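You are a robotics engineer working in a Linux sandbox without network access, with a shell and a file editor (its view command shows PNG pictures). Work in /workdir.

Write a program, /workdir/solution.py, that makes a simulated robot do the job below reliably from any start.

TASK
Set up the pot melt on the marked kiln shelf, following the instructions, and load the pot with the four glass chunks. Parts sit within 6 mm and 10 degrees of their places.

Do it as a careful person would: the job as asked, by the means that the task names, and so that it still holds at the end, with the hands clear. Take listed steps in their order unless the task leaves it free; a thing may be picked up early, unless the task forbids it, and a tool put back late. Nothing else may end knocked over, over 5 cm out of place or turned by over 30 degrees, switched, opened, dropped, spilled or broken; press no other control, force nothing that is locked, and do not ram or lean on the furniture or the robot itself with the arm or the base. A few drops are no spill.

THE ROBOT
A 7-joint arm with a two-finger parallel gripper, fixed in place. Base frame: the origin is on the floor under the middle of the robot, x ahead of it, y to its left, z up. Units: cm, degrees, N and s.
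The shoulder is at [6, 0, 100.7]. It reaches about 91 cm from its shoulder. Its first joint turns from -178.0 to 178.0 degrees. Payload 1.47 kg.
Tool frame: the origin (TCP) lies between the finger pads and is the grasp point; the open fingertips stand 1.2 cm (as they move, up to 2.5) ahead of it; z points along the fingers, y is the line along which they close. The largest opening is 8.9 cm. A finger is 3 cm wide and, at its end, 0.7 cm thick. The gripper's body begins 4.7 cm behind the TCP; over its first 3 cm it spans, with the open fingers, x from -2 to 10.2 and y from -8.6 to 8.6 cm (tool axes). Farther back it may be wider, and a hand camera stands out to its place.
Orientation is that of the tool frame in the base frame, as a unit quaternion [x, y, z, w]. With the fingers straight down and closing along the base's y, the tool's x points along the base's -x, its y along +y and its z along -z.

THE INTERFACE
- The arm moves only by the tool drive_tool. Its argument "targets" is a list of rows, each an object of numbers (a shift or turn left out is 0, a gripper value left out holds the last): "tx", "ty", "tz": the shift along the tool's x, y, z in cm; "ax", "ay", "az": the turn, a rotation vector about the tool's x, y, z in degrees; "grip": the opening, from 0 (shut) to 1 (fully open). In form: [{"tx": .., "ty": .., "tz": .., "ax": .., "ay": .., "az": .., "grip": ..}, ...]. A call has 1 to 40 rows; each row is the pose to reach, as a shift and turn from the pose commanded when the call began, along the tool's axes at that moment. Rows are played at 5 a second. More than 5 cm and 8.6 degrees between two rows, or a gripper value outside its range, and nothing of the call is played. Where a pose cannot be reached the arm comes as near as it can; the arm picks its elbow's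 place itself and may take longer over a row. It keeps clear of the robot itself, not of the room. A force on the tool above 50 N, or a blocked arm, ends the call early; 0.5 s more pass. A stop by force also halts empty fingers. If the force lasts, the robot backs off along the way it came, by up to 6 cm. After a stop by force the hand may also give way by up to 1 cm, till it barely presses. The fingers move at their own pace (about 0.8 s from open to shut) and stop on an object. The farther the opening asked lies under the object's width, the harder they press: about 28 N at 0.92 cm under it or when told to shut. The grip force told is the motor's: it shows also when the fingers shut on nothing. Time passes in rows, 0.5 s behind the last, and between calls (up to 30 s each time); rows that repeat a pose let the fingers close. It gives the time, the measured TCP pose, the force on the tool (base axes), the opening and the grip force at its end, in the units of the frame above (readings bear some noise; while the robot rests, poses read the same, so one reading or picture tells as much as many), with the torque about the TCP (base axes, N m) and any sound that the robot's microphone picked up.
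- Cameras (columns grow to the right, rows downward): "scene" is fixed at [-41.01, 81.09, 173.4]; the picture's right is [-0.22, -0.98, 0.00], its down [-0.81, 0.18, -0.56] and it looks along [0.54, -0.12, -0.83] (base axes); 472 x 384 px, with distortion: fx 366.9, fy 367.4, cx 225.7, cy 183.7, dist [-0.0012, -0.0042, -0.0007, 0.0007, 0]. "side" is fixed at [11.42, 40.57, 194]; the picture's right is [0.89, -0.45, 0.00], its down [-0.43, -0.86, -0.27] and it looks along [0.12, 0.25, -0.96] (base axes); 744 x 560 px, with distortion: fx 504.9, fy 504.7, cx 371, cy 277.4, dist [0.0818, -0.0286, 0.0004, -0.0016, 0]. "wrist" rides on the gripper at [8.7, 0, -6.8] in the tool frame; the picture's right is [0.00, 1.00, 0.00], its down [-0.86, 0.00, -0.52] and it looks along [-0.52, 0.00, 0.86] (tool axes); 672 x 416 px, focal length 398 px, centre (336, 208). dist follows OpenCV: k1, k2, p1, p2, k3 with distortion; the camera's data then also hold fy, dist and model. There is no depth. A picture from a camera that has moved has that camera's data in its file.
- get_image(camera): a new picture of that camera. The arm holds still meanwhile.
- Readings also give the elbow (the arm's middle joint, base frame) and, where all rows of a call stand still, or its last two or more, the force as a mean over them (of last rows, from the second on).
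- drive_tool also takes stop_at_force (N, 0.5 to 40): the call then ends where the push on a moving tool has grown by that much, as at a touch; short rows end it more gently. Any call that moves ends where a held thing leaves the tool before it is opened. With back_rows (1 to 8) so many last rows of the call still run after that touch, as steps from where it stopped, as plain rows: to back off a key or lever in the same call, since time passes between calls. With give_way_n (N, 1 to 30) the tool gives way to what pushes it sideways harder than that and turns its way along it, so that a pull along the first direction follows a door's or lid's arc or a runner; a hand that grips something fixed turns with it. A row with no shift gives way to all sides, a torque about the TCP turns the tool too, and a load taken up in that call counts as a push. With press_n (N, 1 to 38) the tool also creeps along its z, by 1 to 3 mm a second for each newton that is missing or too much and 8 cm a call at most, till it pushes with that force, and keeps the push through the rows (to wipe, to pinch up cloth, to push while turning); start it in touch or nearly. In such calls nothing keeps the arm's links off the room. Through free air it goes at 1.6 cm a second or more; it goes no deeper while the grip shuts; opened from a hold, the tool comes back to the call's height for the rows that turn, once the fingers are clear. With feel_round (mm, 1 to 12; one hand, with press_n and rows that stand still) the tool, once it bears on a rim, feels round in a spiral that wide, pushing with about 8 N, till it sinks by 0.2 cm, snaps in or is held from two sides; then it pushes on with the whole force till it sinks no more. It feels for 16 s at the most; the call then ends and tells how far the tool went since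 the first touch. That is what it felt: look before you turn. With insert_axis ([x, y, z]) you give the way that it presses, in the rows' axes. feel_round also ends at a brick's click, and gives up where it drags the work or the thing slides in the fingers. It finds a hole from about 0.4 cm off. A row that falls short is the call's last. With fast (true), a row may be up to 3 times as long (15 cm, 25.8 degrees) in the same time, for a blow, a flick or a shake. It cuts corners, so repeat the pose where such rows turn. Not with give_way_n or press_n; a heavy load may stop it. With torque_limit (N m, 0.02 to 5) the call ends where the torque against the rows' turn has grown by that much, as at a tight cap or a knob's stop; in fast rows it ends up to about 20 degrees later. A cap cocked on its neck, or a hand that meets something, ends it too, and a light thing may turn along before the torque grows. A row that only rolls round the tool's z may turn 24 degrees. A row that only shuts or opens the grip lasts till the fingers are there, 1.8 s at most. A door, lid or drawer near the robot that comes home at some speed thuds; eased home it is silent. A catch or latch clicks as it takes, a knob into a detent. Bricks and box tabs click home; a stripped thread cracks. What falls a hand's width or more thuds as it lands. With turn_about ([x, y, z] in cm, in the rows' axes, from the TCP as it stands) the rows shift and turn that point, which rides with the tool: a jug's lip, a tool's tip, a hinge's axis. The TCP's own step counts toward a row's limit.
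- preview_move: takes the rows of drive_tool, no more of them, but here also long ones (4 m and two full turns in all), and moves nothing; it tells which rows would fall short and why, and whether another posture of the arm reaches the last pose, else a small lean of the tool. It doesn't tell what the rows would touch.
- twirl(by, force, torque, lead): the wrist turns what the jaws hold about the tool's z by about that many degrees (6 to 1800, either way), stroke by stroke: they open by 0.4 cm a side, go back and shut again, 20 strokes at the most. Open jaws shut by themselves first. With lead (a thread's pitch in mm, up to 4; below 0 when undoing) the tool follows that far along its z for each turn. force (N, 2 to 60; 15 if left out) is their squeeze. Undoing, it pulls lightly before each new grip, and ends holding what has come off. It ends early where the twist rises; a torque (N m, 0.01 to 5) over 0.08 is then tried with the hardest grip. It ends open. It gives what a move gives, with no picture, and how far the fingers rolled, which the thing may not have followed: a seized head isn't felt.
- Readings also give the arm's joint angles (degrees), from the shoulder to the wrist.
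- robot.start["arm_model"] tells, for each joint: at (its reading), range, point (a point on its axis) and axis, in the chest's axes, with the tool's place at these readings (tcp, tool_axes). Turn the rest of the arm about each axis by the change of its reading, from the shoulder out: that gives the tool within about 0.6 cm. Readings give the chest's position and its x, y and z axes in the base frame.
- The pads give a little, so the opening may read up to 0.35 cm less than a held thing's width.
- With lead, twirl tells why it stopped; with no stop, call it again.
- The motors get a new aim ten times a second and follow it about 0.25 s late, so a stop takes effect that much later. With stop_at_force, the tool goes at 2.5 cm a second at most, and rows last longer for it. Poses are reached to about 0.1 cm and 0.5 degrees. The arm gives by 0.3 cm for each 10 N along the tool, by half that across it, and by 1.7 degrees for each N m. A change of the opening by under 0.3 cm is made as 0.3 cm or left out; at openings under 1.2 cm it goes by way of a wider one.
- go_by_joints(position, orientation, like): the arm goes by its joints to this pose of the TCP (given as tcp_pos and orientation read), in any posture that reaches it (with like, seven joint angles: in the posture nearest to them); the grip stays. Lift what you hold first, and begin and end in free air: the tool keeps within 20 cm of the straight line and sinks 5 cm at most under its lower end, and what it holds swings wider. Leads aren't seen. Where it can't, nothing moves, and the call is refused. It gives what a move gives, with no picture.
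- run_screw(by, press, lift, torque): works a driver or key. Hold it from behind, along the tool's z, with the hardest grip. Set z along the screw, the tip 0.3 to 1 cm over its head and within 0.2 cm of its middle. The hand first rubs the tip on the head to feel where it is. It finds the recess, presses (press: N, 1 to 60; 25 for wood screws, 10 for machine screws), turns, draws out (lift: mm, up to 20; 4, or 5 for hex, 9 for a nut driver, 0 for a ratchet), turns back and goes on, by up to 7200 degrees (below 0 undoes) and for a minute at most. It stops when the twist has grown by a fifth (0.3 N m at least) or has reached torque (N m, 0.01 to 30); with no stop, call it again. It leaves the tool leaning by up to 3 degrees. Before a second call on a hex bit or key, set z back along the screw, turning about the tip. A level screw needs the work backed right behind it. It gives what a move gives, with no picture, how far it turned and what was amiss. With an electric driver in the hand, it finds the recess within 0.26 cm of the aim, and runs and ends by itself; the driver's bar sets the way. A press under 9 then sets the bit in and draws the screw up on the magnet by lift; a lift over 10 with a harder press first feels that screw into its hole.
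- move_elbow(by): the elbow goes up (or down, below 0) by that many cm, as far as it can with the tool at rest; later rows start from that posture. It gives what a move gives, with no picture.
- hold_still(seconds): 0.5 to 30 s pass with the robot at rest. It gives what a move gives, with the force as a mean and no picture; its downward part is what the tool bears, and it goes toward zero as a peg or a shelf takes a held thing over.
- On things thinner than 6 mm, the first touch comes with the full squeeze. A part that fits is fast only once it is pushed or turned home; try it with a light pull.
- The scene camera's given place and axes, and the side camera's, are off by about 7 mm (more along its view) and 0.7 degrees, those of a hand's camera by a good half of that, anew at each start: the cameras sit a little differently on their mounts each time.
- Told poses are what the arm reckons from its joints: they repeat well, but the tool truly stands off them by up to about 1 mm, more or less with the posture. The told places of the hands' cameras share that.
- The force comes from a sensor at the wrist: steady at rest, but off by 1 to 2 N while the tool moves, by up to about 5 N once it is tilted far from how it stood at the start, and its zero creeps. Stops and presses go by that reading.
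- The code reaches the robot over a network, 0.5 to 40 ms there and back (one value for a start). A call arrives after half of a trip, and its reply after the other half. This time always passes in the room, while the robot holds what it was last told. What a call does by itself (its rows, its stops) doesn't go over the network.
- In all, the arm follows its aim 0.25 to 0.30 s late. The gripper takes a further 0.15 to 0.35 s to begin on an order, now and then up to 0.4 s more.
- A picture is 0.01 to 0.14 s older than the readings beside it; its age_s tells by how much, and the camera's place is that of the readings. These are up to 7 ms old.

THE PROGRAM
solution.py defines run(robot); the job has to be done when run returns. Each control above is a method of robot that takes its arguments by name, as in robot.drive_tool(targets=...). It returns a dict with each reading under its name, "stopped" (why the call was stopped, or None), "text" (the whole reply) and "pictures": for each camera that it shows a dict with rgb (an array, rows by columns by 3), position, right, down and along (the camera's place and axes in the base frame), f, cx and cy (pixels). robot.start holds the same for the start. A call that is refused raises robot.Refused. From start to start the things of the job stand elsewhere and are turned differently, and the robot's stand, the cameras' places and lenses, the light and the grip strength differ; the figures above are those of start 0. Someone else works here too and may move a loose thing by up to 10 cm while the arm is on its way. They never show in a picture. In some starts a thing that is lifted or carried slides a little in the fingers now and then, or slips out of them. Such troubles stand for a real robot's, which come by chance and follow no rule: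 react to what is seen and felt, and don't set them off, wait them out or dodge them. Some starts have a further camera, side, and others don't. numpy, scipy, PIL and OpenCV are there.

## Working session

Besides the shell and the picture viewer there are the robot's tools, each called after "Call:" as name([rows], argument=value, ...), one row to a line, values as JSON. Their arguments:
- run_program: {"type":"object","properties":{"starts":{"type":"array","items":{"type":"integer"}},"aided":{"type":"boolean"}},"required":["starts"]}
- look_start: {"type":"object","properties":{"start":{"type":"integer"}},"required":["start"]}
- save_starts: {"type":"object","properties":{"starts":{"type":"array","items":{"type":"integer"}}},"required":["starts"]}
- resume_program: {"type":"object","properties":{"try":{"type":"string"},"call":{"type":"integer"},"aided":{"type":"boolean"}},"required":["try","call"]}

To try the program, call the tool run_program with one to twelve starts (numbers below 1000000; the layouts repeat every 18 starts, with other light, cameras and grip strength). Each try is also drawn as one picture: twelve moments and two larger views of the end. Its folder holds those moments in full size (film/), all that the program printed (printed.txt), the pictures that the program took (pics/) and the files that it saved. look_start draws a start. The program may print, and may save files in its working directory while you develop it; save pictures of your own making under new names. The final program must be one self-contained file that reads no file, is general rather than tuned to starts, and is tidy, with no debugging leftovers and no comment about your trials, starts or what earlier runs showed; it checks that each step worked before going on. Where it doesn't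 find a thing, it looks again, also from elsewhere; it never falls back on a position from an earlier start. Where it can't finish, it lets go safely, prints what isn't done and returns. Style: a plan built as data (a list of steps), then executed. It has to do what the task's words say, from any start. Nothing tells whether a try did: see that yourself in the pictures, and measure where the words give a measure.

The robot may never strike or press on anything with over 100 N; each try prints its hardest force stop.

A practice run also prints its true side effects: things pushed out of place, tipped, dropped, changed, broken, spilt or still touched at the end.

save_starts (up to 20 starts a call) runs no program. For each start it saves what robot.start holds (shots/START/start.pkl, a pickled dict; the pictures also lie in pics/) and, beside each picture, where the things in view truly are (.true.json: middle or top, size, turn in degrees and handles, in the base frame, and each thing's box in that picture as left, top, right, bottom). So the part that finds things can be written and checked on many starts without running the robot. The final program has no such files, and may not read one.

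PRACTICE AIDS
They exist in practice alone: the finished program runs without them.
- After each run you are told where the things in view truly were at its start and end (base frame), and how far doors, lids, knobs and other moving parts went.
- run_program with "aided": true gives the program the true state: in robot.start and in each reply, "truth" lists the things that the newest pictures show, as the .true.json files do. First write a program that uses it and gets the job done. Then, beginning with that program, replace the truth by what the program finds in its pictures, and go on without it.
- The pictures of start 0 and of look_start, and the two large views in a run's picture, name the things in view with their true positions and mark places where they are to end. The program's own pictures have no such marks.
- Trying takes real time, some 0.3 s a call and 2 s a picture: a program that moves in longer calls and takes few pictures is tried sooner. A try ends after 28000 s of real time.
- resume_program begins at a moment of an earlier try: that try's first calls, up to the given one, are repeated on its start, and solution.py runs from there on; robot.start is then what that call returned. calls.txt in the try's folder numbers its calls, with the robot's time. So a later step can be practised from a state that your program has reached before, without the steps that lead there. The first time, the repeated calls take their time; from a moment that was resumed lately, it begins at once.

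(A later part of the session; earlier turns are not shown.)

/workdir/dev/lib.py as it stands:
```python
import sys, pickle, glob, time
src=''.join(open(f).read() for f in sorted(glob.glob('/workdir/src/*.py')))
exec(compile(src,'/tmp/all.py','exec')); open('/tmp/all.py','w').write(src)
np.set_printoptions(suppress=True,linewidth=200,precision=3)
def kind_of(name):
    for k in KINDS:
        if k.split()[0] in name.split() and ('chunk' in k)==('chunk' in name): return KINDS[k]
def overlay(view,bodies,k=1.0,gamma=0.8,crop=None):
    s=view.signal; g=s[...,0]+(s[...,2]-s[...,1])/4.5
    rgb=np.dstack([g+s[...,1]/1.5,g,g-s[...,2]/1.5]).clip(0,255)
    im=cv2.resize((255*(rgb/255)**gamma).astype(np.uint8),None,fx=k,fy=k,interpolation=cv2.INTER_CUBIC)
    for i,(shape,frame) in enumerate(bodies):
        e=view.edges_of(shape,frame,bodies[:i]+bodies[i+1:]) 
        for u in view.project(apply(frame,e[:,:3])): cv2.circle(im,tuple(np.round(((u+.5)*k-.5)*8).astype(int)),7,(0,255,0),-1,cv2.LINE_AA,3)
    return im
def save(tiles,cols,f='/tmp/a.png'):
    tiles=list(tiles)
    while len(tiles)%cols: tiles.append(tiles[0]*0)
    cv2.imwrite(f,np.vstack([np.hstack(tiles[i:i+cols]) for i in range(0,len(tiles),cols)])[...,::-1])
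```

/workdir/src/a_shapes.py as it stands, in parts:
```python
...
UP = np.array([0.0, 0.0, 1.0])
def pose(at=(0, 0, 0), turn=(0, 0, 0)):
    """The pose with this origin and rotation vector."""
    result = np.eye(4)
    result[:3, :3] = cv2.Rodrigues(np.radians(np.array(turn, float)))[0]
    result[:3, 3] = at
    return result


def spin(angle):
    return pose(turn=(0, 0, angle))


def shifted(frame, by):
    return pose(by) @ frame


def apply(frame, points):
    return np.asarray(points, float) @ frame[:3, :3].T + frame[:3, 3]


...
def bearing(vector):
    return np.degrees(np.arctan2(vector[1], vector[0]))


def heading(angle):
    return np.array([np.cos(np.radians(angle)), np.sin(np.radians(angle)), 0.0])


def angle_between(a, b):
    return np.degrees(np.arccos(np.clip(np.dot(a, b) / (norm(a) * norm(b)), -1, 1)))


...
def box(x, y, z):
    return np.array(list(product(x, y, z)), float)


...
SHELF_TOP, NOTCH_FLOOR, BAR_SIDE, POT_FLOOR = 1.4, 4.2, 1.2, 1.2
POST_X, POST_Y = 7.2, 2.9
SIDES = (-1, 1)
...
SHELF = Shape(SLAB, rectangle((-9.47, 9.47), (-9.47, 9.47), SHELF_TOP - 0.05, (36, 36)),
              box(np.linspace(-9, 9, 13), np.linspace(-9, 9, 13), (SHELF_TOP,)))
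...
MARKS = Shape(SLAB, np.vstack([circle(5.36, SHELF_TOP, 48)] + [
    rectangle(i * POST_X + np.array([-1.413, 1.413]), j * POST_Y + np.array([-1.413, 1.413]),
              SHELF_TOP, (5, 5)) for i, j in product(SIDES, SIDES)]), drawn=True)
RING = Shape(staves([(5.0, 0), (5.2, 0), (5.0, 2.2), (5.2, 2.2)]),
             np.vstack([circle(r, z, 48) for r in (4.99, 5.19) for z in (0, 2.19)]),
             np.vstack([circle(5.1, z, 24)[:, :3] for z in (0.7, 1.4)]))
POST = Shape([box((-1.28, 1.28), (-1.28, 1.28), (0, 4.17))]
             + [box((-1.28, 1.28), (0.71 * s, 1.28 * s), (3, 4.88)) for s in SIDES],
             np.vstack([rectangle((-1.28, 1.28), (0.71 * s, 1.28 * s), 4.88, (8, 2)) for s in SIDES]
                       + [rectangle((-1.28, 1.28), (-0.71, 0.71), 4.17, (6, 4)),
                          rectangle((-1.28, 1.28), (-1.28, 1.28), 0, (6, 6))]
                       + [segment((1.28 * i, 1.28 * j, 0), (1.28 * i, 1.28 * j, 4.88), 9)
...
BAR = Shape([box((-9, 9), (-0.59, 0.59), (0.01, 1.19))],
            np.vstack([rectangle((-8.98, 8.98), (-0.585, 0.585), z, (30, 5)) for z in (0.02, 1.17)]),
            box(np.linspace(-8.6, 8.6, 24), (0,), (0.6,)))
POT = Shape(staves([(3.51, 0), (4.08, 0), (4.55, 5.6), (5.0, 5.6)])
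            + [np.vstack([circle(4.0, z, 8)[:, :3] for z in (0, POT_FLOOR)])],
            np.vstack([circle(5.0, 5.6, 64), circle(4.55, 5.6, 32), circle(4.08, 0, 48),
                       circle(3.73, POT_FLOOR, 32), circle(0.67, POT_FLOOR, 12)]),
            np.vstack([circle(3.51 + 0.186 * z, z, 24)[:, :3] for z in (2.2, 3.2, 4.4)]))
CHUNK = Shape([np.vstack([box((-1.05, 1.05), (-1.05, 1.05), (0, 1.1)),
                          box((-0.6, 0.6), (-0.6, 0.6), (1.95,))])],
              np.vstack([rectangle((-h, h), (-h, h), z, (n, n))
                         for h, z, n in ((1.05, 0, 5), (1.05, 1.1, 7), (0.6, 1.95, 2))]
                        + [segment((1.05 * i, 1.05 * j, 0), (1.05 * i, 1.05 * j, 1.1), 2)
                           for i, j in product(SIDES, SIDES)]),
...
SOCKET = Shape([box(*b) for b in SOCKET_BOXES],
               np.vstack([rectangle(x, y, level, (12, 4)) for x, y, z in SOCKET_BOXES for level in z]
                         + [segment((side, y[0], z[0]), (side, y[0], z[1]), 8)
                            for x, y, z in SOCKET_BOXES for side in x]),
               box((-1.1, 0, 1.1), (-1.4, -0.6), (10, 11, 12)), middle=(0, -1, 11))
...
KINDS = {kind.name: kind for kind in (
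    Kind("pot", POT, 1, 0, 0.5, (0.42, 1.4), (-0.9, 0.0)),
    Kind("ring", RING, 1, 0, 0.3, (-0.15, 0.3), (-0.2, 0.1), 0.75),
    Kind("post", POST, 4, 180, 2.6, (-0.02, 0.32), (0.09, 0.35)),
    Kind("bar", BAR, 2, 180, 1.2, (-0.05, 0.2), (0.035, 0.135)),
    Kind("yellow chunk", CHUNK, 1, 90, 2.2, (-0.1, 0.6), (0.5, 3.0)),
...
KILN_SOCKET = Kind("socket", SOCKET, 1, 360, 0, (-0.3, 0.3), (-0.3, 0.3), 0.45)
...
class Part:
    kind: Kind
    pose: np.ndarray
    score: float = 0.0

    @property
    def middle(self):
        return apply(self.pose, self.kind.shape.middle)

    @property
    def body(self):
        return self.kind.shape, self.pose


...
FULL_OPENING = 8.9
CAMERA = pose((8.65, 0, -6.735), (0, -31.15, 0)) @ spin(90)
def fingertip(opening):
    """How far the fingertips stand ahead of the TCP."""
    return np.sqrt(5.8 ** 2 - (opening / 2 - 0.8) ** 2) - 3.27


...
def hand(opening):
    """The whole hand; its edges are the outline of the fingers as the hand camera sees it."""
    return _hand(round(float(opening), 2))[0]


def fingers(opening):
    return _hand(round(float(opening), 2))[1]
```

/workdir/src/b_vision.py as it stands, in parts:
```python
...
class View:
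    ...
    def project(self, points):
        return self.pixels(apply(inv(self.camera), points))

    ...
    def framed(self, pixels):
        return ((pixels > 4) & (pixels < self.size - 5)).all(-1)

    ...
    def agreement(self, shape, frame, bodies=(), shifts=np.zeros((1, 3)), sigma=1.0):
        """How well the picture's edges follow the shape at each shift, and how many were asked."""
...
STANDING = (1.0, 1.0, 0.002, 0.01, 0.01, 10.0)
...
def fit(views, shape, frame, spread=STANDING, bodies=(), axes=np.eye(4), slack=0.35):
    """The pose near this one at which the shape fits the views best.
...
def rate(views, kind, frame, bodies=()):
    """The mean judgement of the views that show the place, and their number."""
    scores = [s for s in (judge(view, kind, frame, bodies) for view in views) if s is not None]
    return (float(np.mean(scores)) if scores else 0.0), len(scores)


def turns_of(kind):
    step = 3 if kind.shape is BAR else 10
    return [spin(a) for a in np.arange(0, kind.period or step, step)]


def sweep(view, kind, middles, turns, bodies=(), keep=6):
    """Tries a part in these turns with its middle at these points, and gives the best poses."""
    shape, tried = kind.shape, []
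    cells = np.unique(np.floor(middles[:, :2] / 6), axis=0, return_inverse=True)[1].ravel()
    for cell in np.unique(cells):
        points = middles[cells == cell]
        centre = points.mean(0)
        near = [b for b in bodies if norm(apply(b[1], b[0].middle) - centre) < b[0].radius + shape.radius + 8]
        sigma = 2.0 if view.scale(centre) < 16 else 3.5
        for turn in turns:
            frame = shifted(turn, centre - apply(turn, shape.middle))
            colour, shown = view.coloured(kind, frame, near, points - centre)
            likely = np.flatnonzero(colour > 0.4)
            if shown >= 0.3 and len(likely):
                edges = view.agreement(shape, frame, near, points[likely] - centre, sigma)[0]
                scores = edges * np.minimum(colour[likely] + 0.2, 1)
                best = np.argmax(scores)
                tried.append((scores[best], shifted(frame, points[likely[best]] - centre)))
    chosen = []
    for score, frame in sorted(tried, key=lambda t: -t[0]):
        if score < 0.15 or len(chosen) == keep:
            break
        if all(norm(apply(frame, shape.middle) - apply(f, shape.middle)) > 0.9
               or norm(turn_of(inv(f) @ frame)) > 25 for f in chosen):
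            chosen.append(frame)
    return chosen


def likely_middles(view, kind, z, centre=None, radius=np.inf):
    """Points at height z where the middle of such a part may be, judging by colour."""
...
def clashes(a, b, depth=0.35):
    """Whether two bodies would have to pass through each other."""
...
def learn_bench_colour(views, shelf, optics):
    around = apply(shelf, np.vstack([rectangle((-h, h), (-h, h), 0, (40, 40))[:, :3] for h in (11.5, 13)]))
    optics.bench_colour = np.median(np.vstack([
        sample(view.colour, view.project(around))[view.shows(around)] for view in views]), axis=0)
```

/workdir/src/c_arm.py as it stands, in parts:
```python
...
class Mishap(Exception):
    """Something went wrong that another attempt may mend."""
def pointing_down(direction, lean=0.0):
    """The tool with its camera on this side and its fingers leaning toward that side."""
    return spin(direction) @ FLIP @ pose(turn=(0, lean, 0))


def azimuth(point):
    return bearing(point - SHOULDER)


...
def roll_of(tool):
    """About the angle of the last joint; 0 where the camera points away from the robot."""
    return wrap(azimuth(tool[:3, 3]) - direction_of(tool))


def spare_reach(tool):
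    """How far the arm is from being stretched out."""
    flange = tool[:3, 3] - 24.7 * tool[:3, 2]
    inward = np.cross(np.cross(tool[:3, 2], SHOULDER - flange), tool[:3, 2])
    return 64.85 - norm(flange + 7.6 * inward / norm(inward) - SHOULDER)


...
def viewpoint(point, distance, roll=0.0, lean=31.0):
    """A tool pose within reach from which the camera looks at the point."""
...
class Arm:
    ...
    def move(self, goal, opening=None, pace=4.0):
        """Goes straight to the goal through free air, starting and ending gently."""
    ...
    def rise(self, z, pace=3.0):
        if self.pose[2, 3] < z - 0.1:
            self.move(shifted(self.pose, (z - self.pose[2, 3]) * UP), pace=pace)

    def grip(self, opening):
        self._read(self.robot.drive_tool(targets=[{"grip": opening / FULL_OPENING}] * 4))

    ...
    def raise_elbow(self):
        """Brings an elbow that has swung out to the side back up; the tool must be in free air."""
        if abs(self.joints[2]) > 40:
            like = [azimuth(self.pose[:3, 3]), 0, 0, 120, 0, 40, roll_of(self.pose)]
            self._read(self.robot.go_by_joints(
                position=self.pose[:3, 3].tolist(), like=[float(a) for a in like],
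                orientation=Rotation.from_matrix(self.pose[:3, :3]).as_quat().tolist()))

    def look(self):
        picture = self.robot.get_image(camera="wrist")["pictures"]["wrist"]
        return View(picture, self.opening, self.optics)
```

```bash
cd /workdir && cat > src/d_scene.py <<'EOF'


# ---------------------------------------------------------------------------------------------
# What is known of the bench
# ---------------------------------------------------------------------------------------------

CONVINCING = 0.48


class Scene:
    """The shelf and the parts, kept up to date by looking."""

    def __init__(self, arm):
        self.arm, self.shelf, self.parts = arm, None, []

    @property
    def level(self):
        return self.shelf[2, 3]

    def bodies(self, *without):
        return [(SHELF, self.shelf)] + [part.body for part in self.parts if part not in without]

    def of_kind(self, kind):
        return [part for part in self.parts if part.kind is kind]

    def skyline(self, *without):
        """The height of the tallest loose thing."""
        return max(apply(part.pose, part.kind.shape.corners)[:, 2].max()
                   for part in self.parts if part not in without and part.kind is not KILN_SOCKET)

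    def look_at(self, point, distance=36.0, roll=0.0, lean=31.0, opening=FULL_OPENING):
        goal = viewpoint(point, distance, roll, lean)
        self.arm.rise(min(goal[2, 3], self.level + 22))
        self.arm.move(goal, opening)
        if abs(self.arm.opening - opening) > 0.3:
            self.arm.grip(opening)
        return self.arm.look()

    def spot(self, sideways, outward):
        """A point of the bench, so far round the robot and so far out from the shelf's middle."""
        radius = norm((self.shelf[:3, 3] - SHOULDER)[:2])
        direction = heading(azimuth(self.shelf[:3, 3]) + np.degrees(sideways / (radius + 8)))
        return SHOULDER * (1, 1, 0) + (radius + outward) * direction + self.level * UP

    def find_shelf(self):
        """Looks for the shelf, first where the fixed camera is aimed, then to both sides of that."""
        arm, fixed = self.arm, self.arm.robot.start["pictures"]["scene"]
        heights, eye, ray = np.arange(56, 82, 2.5), np.array(fixed["position"]), np.array(fixed["along"])
        first = azimuth(eye + ray * (heights.mean() - eye[2]) / ray[2])
        arm.rise(SHOULDER[2] + 1)
        for lean, offset in product((44, 30), (0, -22, 22, -44)):
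            arm.move(shifted(pointing_down(first + offset, lean), SHOULDER + 44 * heading(first + offset) + 2 * UP))
            arm.raise_elbow()
            shelf = find_shelf(arm.look(), heights)
            if shelf is not None:
                return self.adopt_shelf(shelf)
        raise Mishap("the marked shelf was not found")

    def adopt_shelf(self, shelf):
        """Takes this pose, turned so that its y points away from the robot."""
        outward = (shelf[:3, 3] - SHOULDER)[:2]
        self.shelf = shelf if outward @ shelf[:2, 1] > 0 else shelf @ spin(180)

    def calibrate(self):
        """Looks at the shelf from several sides, which tells its pose and how the camera sits."""
        views = [self.look_at(self.shelf[:3, 3], 40)]
        again = find_shelf(views[0], self.level + np.array([-2.5, 0, 2.5]))
        if again is not None:
            self.adopt_shelf(again)
        for distance, roll, lean, opening in ((28, 0, 25, 4.5), (28, -105, 5, 2.7), (28, 105, 5, 4.5)):
            views.append(self.look_at(apply(self.shelf, SHELF_TOP * UP), distance, roll, lean, opening))
        self.shelf = calibrate(views, self.shelf, self.arm.optics)
        if min(view.agreement(MARKS, self.shelf, sigma=2.0)[0][0] for view in views) < 0.5:
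            raise Mishap("the views of the shelf don't agree")
        learn_bench_colour(views, self.shelf, self.arm.optics)
        return views[:1]

    def candidates(self, views, kind, centre=None, radius=np.inf):
        """Parts of this kind that the views may show standing on the bench, the likeliest first."""
        found, bodies = [], self.bodies()
        for view in views:
            middles = likely_middles(view, kind, self.level + kind.shape.middle[2], centre, radius)
            middles = middles[SHELF.distance(apply(inv(self.shelf), middles * (1, 1, 0) + self.level * UP)) > 0.3]
            for frame in sweep(view, kind, middles, turns_of(kind), bodies, 3 * kind.count + 2):
                frame = fit([view], kind.shape, frame, bodies=bodies)
                frame = fit(views, kind.shape, frame, bodies=bodies)
                if not any(clashes((kind.shape, frame), body) for body in bodies):
                    found.append(Part(kind, frame, *rate(views, kind, frame, bodies)))
        return sorted((part for part in found if part.score > CONVINCING), key=lambda part: -part.score)

    def add_missing(self, views, kind, centre=None, radius=np.inf):
        """Adds what the views show of this kind; what only one of them shows gets a second look."""
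        if len(self.of_kind(kind)) == kind.count:
            return
        for part in self.candidates(views, kind, centre, radius)[:4 * kind.count + 4]:
            bodies = self.bodies()
            if len(self.of_kind(kind)) == kind.count or any(clashes(part.body, body) for body in bodies):
                continue
            if part.sightings < 2:
                views.append(self.look_at(part.middle * (1, 1, 0) + self.level * UP, 46, 20, 42))
                part.pose = fit(views, *part.body, bodies=bodies)
                part.score, part.sightings = rate(views, kind, part.pose, bodies)
            if part.score > CONVINCING and part.sightings >= 2:
                self.parts.append(part)

    def survey(self, views=()):
        """Looks over the bench until all parts are found."""
        views = list(views)
        rounds = ([(24, 2, 31), (18, 14, 44), (0, 14, 44), (-24, 12, 44), (-24, 0, 31)],
                  [(-34, 4, 35), (-14, -8, 24), (14, -8, 24), (36, 4, 35)],
                  [(38, -8, 24), (30, 14, 44), (0, -12, 20), (-32, -8, 24), (-12, 14, 44)])
        for number, stations in enumerate(rounds):
            views += [self.look_at(self.spot(sideways, outward), 46, 0, lean) for sideways, outward, lean in stations]
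            for kind in list(KINDS.values()) + [KILN_SOCKET] * (number == 0):
                self.add_missing(views, kind)
            if all(len(self.of_kind(kind)) == kind.count for kind in KINDS.values()):
                break

    def confirm(self, part, views, spread=STANDING):
        """Whether the views show the part about where it is thought to be; corrects its pose."""
        others = self.bodies(part)
        frame = fit(views, *part.body, spread, others)
        score, sightings = rate(views, part.kind, frame, others)
        if sightings and score > CONVINCING - 0.1:
            part.pose = frame
            return True
        return False if sightings else None

    def find_again(self, part, views):
        """Searches for a part that is no longer where it was, first around that place."""
        kind, centre = part.kind, part.middle
        self.parts.remove(part)
        self.add_missing(views, kind, centre, 16)
        for roll, lean in ((-40, 22), (40, 40)):
            if len(self.of_kind(kind)) < kind.count:
                views.append(self.look_at(centre * (1, 1, 0) + self.level * UP, 46, roll, lean))
                self.add_missing(views, kind, centre, 30)
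        if len(self.of_kind(kind)) < kind.count:
            self.survey()

    def refresh(self, point):
        """Looks at this place from above, and finds again what has been moved away from it."""
        view = self.look_at(point * (1, 1, 0) + self.level * UP, 40)
        loose = [part for part in self.parts if part.kind is not KILN_SOCKET and part.step is None]
        for part in loose:
            if view.framed(view.project(apply(part.pose, part.kind.shape.corners))).all():
                if self.confirm(part, [view]) is False:
                    print(f"A {part.kind.name} is not where it was; looking for it.")
                    self.find_again(part, [view])
EOF
python3 - <<'EOF'
s=open('/workdir/src/a_shapes.py').read()
s=s.replace('''    score: float = 0.0

''','''    score: float = 0.0
    sightings: int = 0
    step: object = None  # the step of the plan in which it was put in its place

''')
open('/workdir/src/a_shapes.py','w').write(s)
s=open('/workdir/src/b_vision.py').read()
s=s.replace('''    shape, tried = kind.shape, []
''','''    shape, tried = kind.shape, []
    if not len(middles):
        return []
''')
open('/workdir/src/b_vision.py','w').write(s)
EOF
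cat > src/e_grasp.py <<'EOF'


# ---------------------------------------------------------------------------------------------
# Choosing how to take a part
# ---------------------------------------------------------------------------------------------

LEANS = (0, 8, 16, 24, 32, -8)
HAND_TIPS = np.vstack([apply(CAMERA, box((-1.4, 1.4), (-1.4, 1.4), (0,))), box((0,), (-7, 7), (-5,)),
                       box((-6,), (0,), (-8,))])


@dataclass
class Grasp:
    part: Part
    held: np.ndarray   # the part's pose in the tool frame
    opening: float     # of the jaws on their way down to it
    cost: float
    target: np.ndarray = None  # the pose that the part is to get

    @property
    def tool(self):
        return self.part.pose @ inv(self.held)


def pinch(tip, direction, lean, floor, width, slope=0.0):
    """The tool with its fingertips at this point, or just high enough to keep off the floor."""
    tool = spin(direction) @ FLIP @ pose(turn=(slope, 0, 0)) @ pose(turn=(0, lean, 0))
    tool = shifted(tool, tip - fingertip(width) * tool[:3, 2])
    lowest = apply(tool, fingers(width).corners)[:, 2].min()
    return shifted(tool, max(0.0, floor + 0.25 - lowest) * UP)


def grasps_of(part):
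    """The ways to take the part, each with what speaks against it in itself."""
    shape, width, foot = part.kind.shape, part.kind.width, part.pose[:3, 3]
    for lean in LEANS:
        cost, along = 0.03 * abs(lean) + 0.5 * (lean < 0), np.tan(np.radians(lean))
        if shape in (RING, POT):
            radius, height, slope = (5.1, 0, 0) if shape is RING else (4.35, 3.1, 10)
            for around, side in product(range(0, 360, 15), SIDES):
                direction = around + 90 * side
                tip = foot + radius * heading(around) + height * UP
                tool = pinch(tip, direction, lean, foot[2] + 0.1, width, -side * slope)
                yield Grasp(part, inv(tool) @ part.pose, 3.0, 2 * cost)
            continue
        offsets = {BAR: (1.5, 0, 3), POST: (0,), CHUNK: (0, 0.4, -0.4)}[shape]
        for turn, offset in product((0, 180) if shape is BAR else (0, 90, 180, 270), offsets):
            direction = bearing(part.pose[:3, 0]) + turn
            tip = foot + (offset + along) * heading(direction) + (2.6 * UP if shape is POST else 0)
            tool = pinch(tip, direction, lean, foot[2], width)
            for play, worry in ((2.0, 0.0), (1.1, 1.0)):
                yield Grasp(part, inv(tool) @ part.pose, width + play,
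                            cost * (1 if shape is POST else 2) + worry + 0.3 * abs(offset - offsets[0]))


def alike(kind, frame):
    """The poses in which the part looks as it does in this one."""
    return [frame @ spin(a) for a in np.arange(0, 360, kind.period or 15)]


class Room:
    """Tells how good a pose of the hand is, with these things about."""

    def __init__(self, scene, *without):
        self.level = scene.level
        clouds = [apply(frame, shape.cloud) for shape, frame in scene.bodies(*without)]
        self.points = np.vstack([cloud - drop * UP for cloud in clouds for drop in (0, 1.2, 3)])
        self.points = self.points[self.points[:, 2] > self.level + 0.3]
        self.points = self.points[np.unique(np.round(self.points / 0.3), axis=0, return_index=True)[1]]
        known = [apply(frame, shape.corners)[:, :2] for shape, frame in scene.bodies() if shape is not SOCKET]
        self.border = ConvexHull(np.vstack(known + [SHOULDER[:2]])).equations

    def clearance(self, tool, opening):
        """The least gap between the hand and the things, here and straight above."""
        seen = apply(inv(tool), self.points)
        seen = seen[(np.abs(seen - (2, 0, -13)) < (12, 12, 19)).all(1)]
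        return hand(opening).distance(seen).min(initial=9.0)

    def strain(self, tool):
        """What speaks against the pose, for the arm and for what may stand outside the known part."""
        spare = min(spare_reach(tool), spare_reach(shifted(tool, 9 * UP)))
        roll, tips = abs(roll_of(tool)), apply(tool, HAND_TIPS)
        if spare < 0.3 or roll > 160 or tips[:, 2].min() < self.level + 1.5:
            return np.inf
        overhang = (tips[:, :2] @ self.border[:, :2].T + self.border[:, 2]).max()
        return (0.5 * max(0, 3.5 - spare) ** 2 + (max(0, roll - 95) / 25) ** 2 + roll / 300
                + 0.1 * max(0, overhang - 2))

    def cost(self, tool, opening):
        clearance = self.clearance(tool, opening)
        return np.inf if clearance < 0.15 else 5 * max(0, 1.1 - clearance) ** 2 + 0.3 * max(0, 3 - clearance)


def release_opening(kind):
    return kind.width + {CHUNK: 0.5, POST: 0.9, BAR: 1.2}.get(kind.shape, 1.8)


def best_target(room, kind, held, targets):
    """The cheapest of these poses to put the held part in, and its cost."""
    best = np.inf, None
    for strain, target in sorted(((room.strain(t @ inv(held)) + extra, t) for t, extra in targets),
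                                 key=lambda entry: entry[0]):
        if strain >= best[0]:
            break
        cost = strain + room.cost(target @ inv(held), release_opening(kind))
        if cost < best[0]:
            best = cost, target
    return best


def plan_grasps(scene, part, targets, count=6):
    """The best ways to take the part and bring it into one of these poses, the very best first."""
    room, good = Room(scene, part), []
    for bound, grasp in sorted(((g.cost + room.strain(g.tool), g) for g in grasps_of(part)), key=lambda e: e[0]):
        limit = good[count - 1].cost if len(good) >= count else np.inf
        if bound >= limit:
            break
        grasp.cost = bound + room.cost(grasp.tool, grasp.opening)
        if grasp.cost < limit:
            cost, grasp.target = best_target(room, part.kind, grasp.held, targets)
            grasp.cost += cost
            if grasp.cost < limit:
                good = sorted(good + [grasp], key=lambda g: g.cost)
    return good[:count]
EOF
cat > src/f_job.py <<'EOF'


# ---------------------------------------------------------------------------------------------
# The job
# ---------------------------------------------------------------------------------------------

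@dataclass(frozen=True)
class Step:
    """One part to put in its place, which is given in the shelf's frame."""
    words: str
    kind: str
    place: tuple


BAR_FOOT = SHELF_TOP + NOTCH_FLOOR
POT_FOOT = BAR_FOOT + BAR_SIDE
SLOT = 1.4

PLAN = [
    Step("the ring on the circle", "ring", (0, 0, SHELF_TOP)),
    Step("a post on the far left square", "post", (-POST_X, POST_Y, SHELF_TOP)),
    Step("a post on the far right square", "post", (POST_X, POST_Y, SHELF_TOP)),
    Step("a post on the near left square", "post", (-POST_X, -POST_Y, SHELF_TOP)),
    Step("a post on the near right square", "post", (POST_X, -POST_Y, SHELF_TOP)),
    Step("a bar in the far notches", "bar", (0, POST_Y, BAR_FOOT)),
    Step("a bar in the near notches", "bar", (0, -POST_Y, BAR_FOOT)),
    Step("the pot on the bars", "pot", (0, 0, POT_FOOT)),
    Step("the yellow chunk in the pot", "yellow chunk", (-SLOT, -SLOT, POT_FOOT + POT_FLOOR)),
    Step("the green chunk in the pot", "green chunk", (SLOT, -SLOT, POT_FOOT + POT_FLOOR)),
    Step("the white chunk in the pot", "white chunk", (-SLOT, SLOT, POT_FOOT + POT_FLOOR)),
    Step("the blue chunk in the pot", "blue chunk", (SLOT, SLOT, POT_FOOT + POT_FLOOR)),
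]
EOF
cat > dev/t_plan.py <<'EOF'
from lib import *
class S(Scene):
    pass
PLUG={0:None}
def scene_of(i):
    T=pickle.load(open(f'/workdir/shots/{i}/T.pkl','rb'))
    sc=Scene(None); sh=[t for t in T if 'shelf' in t['name']][0]
    sc.adopt_shelf(pose((*sh['centre'][:2],68.5),(0,0,sh['yaw'])))
    for t in T:
        if 'plug' in t['name']: sc.parts.append(Part(KILN_SOCKET,pose((*t['centre'][:2],68.5),(0,0,-45))))
        k=kind_of(t['name'])
        if k: sc.parts.append(Part(k,pose((*t['centre'][:2],68.5),(0,0,t['yaw']))))
    return sc
def lean_of(t): return angle_between(t[:3,2],-UP)*np.sign(t[2,0])
if __name__=='__main__':
  for i in map(int,sys.argv[1:]) if sys.argv[1:] else range(18):
    sc=scene_of(i); out=[]; t0=time.time()
    for st in PLAN[:8]:
        k=KINDS[st.kind]; tg=[(t,0) for t in alike(k,sc.shelf@pose(st.place))]
        gs=sorted((g for p in sc.of_kind(k) if p.step is None for g in plan_grasps(sc,p,tg,1)),key=lambda g:g.cost)
        if not gs: out.append(st.kind+' NONE'); continue
        g=gs[0]; pt=g.target@inv(g.held)
        out.append('%s c%.1f l%.0f r%.0f/%.0f s%.0f/%.0f'%(st.kind,g.cost,lean_of(g.tool),roll_of(g.tool),roll_of(pt),spare_reach(g.tool),spare_reach(pt)))
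        g.part.pose=g.target; g.part.step=st
    print(i,'%.0fs'%(time.time()-t0),' | '.join(out))
EOF
cd dev && nproc && python3 t_plan.py
```

```text
2
0 3s ring c3.8 l16 r42/34 s17/9 | post c2.4 l16 r-33/93 s21/3 | post c2.7 l24 r-76/81 s4/4 | post c1.8 l16 r-47/93 s5/9 | post c4.6 l24 r20/-11 s4/18 | bar c3.9 l-0 r-25/-92 s6/4 | bar c6.4 l32 r-9/87 s20/9 | pot c0.8 l10 r-53/6 s3/6
1 3s ring c3.7 l16 r3/38 s34/21 | post c1.8 l16 r78/83 s15/12 | post c2.7 l16 r76/-111 s12/5 | post c3.0 l24 r-62/82 s30/17 | post c2.4 l32 r-51/68 s27/16 | bar c0.8 l-0 r85/74 s27/9 | bar c3.7 l0 r-15/71 s2/14 | pot c1.3 l19 r-15/33 s6/19
2 1s ring c3.6 l16 r24/9 s3/17 | post c2.4 l24 r-40/-66 s14/8 | post c2.2 l16 r-83/-77 s15/10 | post c3.0 l24 r-56/-64 s17/13 | post c2.0 l24 r-50/-76 s11/16 | bar c1.4 l-0 r-20/-70 s5/6 | bar c0.9 l0 r-14/-68 s3/12 | pot c0.4 l-10 r-56/-1 s5/9
3 2s ring c4.0 l-0 r-35/3 s15/4 | post c5.0 l8 r5/5 s12/4 | post c5.6 l8 r57/-7 s3/4 | post c3.2 l32 r-53/96 s2/4 | post c3.6 l16 r10/-7 s6/13 | bar c6.8 l0 r-21/89 s9/1 | bar c5.1 l-0 r-6/86 s3/7 | pot c1.7 l26 r-0/35 s5/13
4 3s ring c3.5 l16 r-22/24 s38/37 | post c2.0 l24 r-55/-18 s36/34 | post c1.8 l24 r-34/-25 s23/46 | post c2.2 l32 r-53/-11 s30/37 | post c1.9 l16 r-69/-15 s20/47 | bar c0.8 l0 r-18/-20 s18/30 | bar c2.9 l16 r-34/-13 s22/40 | pot c0.4 l10 r-82/-3 s9/32
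5 3s ring c3.8 l16 r-28/-36 s17/11 | post c2.0 l16 r-71/99 s16/3 | post c2.2 l16 r-50/-94 s6/4 | post c2.3 l16 r-66/99 s7/9 | post c2.1 l24 r-56/-95 s5/9 | bar c5.1 l32 r-15/-88 s18/4 | bar c6.9 l8 r-6/90 s10/11 | pot c0.9 l13 r-32/55 s5/11
6 3s ring c3.8 l16 r84/-14 s23/29 | post c2.0 l24 r-25/97 s13/18 | post c2.3 l16 r-20/-100 s28/18 | post c2.2 l16 r-85/98 s17/24 | post c2.1 l24 r-23/-101 s25/22 | bar c3.0 l16 r-6/89 s22/20 | bar c4.2 l-8 r-10/84 s12/25 | pot c0.4 l10 r-67/-4 s11/23
7 3s ring c3.5 l16 r-37/3 s30/18 | post c1.7 l16 r-51/88 s15/9 | post c2.1 l16 r-82/-106 s22/5 | post c2.0 l24 r-37/88 s12/15 | post c2.5 l24 r-77/-107 s10/9 | bar c2.7 l16 r-24/81 s17/10 | bar c4.3 l-0 r-11/77 s8/14 | pot c0.8 l13 r-40/45 s5/14
8 3s ring c4.0 l8 r-43/-11 s11/14 | post c2.1 l16 r-23/101 s7/6 | post c2.3 l16 r-74/-93 s17/8 | post c2.5 l24 r-45/102 s19/10 | post c2.3 l24 r-88/-93 s8/13 | bar c2.7 l0 r-20/-86 s7/9 | bar NONE | pot c1.0 l13 r-4/1 s3/15
9 3s ring c3.4 l16 r4/-11 s28/19 | post c2.0 l16 r79/98 s8/8 | post c2.1 l16 r-46/-96 s21/9 | post c2.2 l24 r-77/99 s16/13 | post c3.4 l8 r1/-6 s5/19 | bar c2.0 l8 r-14/-88 s18/10 | bar NONE | pot c0.3 l10 r-51/6 s7/13
10 3s ring c3.9 l8 r-26/23 s32/29 | post c2.2 l24 r-27/105 s21/20 | post c2.4 l16 r-52/-93 s30/24 | post c2.5 l16 r-57/107 s24/26 | post c2.0 l24 r-25/-94 s26/29 | bar c2.0 l8 r-13/-83 s25/25 | bar c8.8 l16 r-18/-80 s31/31 | pot c0.4 l10 r-71/4 s15/27
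11 3s ring c3.6 l16 r-21/12 s21/10 | post c5.8 l8 r21/8 s7/5 | post c4.9 l24 r-62/86 s4/2 | post c3.8 l-0 r13/8 s11/7 | post c2.0 l24 r-37/-95 s14/6 | bar c5.0 l8 r-16/-87 s12/2 | bar c2.9 l16 r-14/-88 s9/7 | pot c1.5 l19 r0/47 s3/10
12 3s ring c3.7 l16 r64/-14 s17/20 | post c2.0 l24 r-58/95 s11/10 | post c2.1 l16 r-34/-100 s26/10 | post c1.8 l16 r-65/95 s19/17 | post c2.1 l24 r-51/-101 s16/14 | bar c1.1 l-0 r-16/86 s8/12 | bar c4.8 l-0 r-10/85 s13/18 | pot c0.4 l-10 r-55/6 s6/15
13 2s ring c3.4 l16 r-8/9 s13/15 | post c2.2 l16 r-81/94 s4/5 | post c2.4 l16 r-83/-99 s8/4 | post c3.7 l0 r58/4 s19/11 | post c2.2 l24 r-67/-100 s19/8 | bar c1.0 l0 r-65/86 s24/6 | bar c1.1 l-0 r-20/86 s13/11 | pot c0.9 l13 r-19/-0 s4/12
14 2s ring c3.5 l16 r-4/-1 s23/10 | post c5.4 l32 r-51/-76 s18/1 | post c5.5 l8 r5/3 s5/5 | post c4.4 l24 r-32/-75 s4/7 | post c3.7 l16 r14/4 s3/14 | bar c9.2 l24 r-17/-80 s8/1 | bar c1.1 l-0 r-17/-79 s5/6 | pot c1.8 l26 r1/-30 s3/13
15 3s ring c4.0 l16 r24/43 s22/18 | post c1.6 l16 r-83/9 s23/29 | post c2.1 l32 r-28/7 s27/20 | post c3.6 l8 r-32/2 s29/27 | post c2.2 l32 r-75/2 s32/21 | bar c3.3 l-0 r-16/7 s18/14 | bar c2.1 l8 r-22/2 s19/20 | pot c0.3 l10 r-57/1 s7/16
16 3s ring c3.6 l16 r14/-45 s33/14 | post c2.0 l16 r-38/90 s23/10 | post c2.3 l16 r-73/-104 s14/6 | post c1.9 l24 r-65/90 s14/15 | post c2.4 l24 r-75/-106 s14/10 | bar c0.8 l-0 r-88/81 s29/9 | bar c3.5 l0 r-27/82 s8/15 | pot c0.5 l-10 r-55/-5 s3/12
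17 3s ring c3.5 l16 r-36/4 s40/35 | post c2.3 l24 r-70/-12 s33/31 | post c1.7 l24 r-15/-16 s37/44 | post c2.4 l24 r-45/-5 s25/32 | post c2.3 l24 r-64/-7 s20/45 | bar c5.4 l0 r-29/-13 s20/27 | bar c2.5 l16 r-29/-6 s23/36 | pot c0.5 l10 r-62/-6 s9/29
```

```bash
cd /workdir/dev && cat > dbg1.py <<'EOF'
from t_plan import *
for i in range(18):
    sc=scene_of(i); out=[]
    for p in sc.parts:
        if p.kind.shape is BAR:
            g=[]
            for x in (-6,-3,0,3,6):
                pts=apply(p.pose,box((x-1.5,x+1.5),(-.6,.6),(0.6,)))
                g.append(min((s.distance(apply(inv(f),pts)).min()) for s,f in sc.bodies(p)))
            out.append(str(np.round(g,1)))
    m=[]
    for p in sc.parts:
        if p.kind.shape in (CHUNK,POST,RING,POT):
            pts=apply(p.pose,p.kind.shape.cloud); m.append((min((s.distance(apply(inv(f),pts)).min()) for s,f in sc.bodies(p)),p.kind.name))
    print(i,*out,[(round(float(a),1),b) for a,b in sorted(m)[:3]])
EOF
python3 dbg1.py
```

```text
0 [2.  2.  2.4 2.7 2. ] [3.1 4.  3.4 2.7 2. ] [(2.3, 'blue chunk'), (2.6, 'yellow chunk'), (2.8, 'post')]
1 [3.9 5.1 6.2 7.3 5.3] [2.2 2.7 3.2 3.7 4.3] [(3.1, 'post'), (3.2, 'yellow chunk'), (3.3, 'post')]
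2 [3.4 3.3 3.2 3.1 3. ] [3.6 3.5 2.7 2.7 3.1] [(2.1, 'post'), (2.1, 'post'), (3.1, 'green chunk')]
3 [1.9 1.9 2.4 2.9 2.7] [4.2 3.7 3.2 2.6 2.1] [(2.0, 'green chunk'), (2.0, 'blue chunk'), (2.0, 'post')]
4 [4.3 5.  4.6 4.1 3.5] [2.2 2.4 4.5 4.  3.5] [(1.8, 'white chunk'), (2.2, 'green chunk'), (2.9, 'blue chunk')]
5 [2.7 2.9 3.1 2.9 2.6] [3.5 3.2 3.  2.7 2.5] [(1.9, 'green chunk'), (2.2, 'yellow chunk'), (2.3, 'post')]
6 [2.  2.4 2.9 3.2 3.5] [2.3 2.8 3.3 3.8 4.2] [(2.6, 'post'), (2.6, 'blue chunk'), (2.8, 'post')]
7 [2.2 2.7 3.3 3.9 3.7] [4.  4.1 3.6 3.3 3.3] [(2.7, 'white chunk'), (3.2, 'blue chunk'), (3.9, 'green chunk')]
8 [1.6 1.8 2.  2.1 2.3] [3.5 3.2 2.9 2.6 2.3] [(1.9, 'blue chunk'), (2.2, 'green chunk'), (2.2, 'white chunk')]
9 [1.8 1.8 1.7 1.7 1.6] [2.9 3.  3.2 3.3 3.4] [(1.7, 'green chunk'), (2.4, 'white chunk'), (2.5, 'post')]
10 [2.1 2.1 2.6 2.5 2.1] [2.2 2.7 3.1 3.6 4.1] [(1.7, 'yellow chunk'), (1.8, 'white chunk'), (2.0, 'post')]
11 [3.3 3.4 3.1 2.9 2.9] [3.2 3.5 3.7 3.3 3.3] [(1.6, 'yellow chunk'), (1.7, 'post'), (1.8, 'white chunk')]
12 [2.9 3.2 3.6 4.  3.9] [4.2 4.1 3.9 3.8 3.7] [(2.2, 'blue chunk'), (2.3, 'post'), (2.8, 'post')]
13 [2.9 4.2 5.5 6.7 8. ] [4.5 3.3 3.3 4.  3.9] [(1.8, 'post'), (2.3, 'yellow chunk'), (2.5, 'post')]
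14 [1.8 1.8 1.9 2.  2.1] [1.9 2.  2.1 2.2 2.3] [(1.8, 'post'), (2.3, 'post'), (2.5, 'green chunk')]
15 [2.3 2.5 2.6 2.8 2.9] [2.7 2.6 2.4 2.3 2.1] [(1.5, 'post'), (1.6, 'blue chunk'), (1.7, 'green chunk')]
16 [4.9 4.6 4.3 4.  3.7] [6.3 7.2 6.9 6.4 5.1] [(1.4, 'white chunk'), (1.8, 'blue chunk'), (2.5, 'yellow chunk')]
17 [1.7 1.8 2.  2.1 2.3] [1.8 2.  2.1 2.3 2.4] [(2.5, 'post'), (2.6, 'yellow chunk'), (2.7, 'white chunk')]
```

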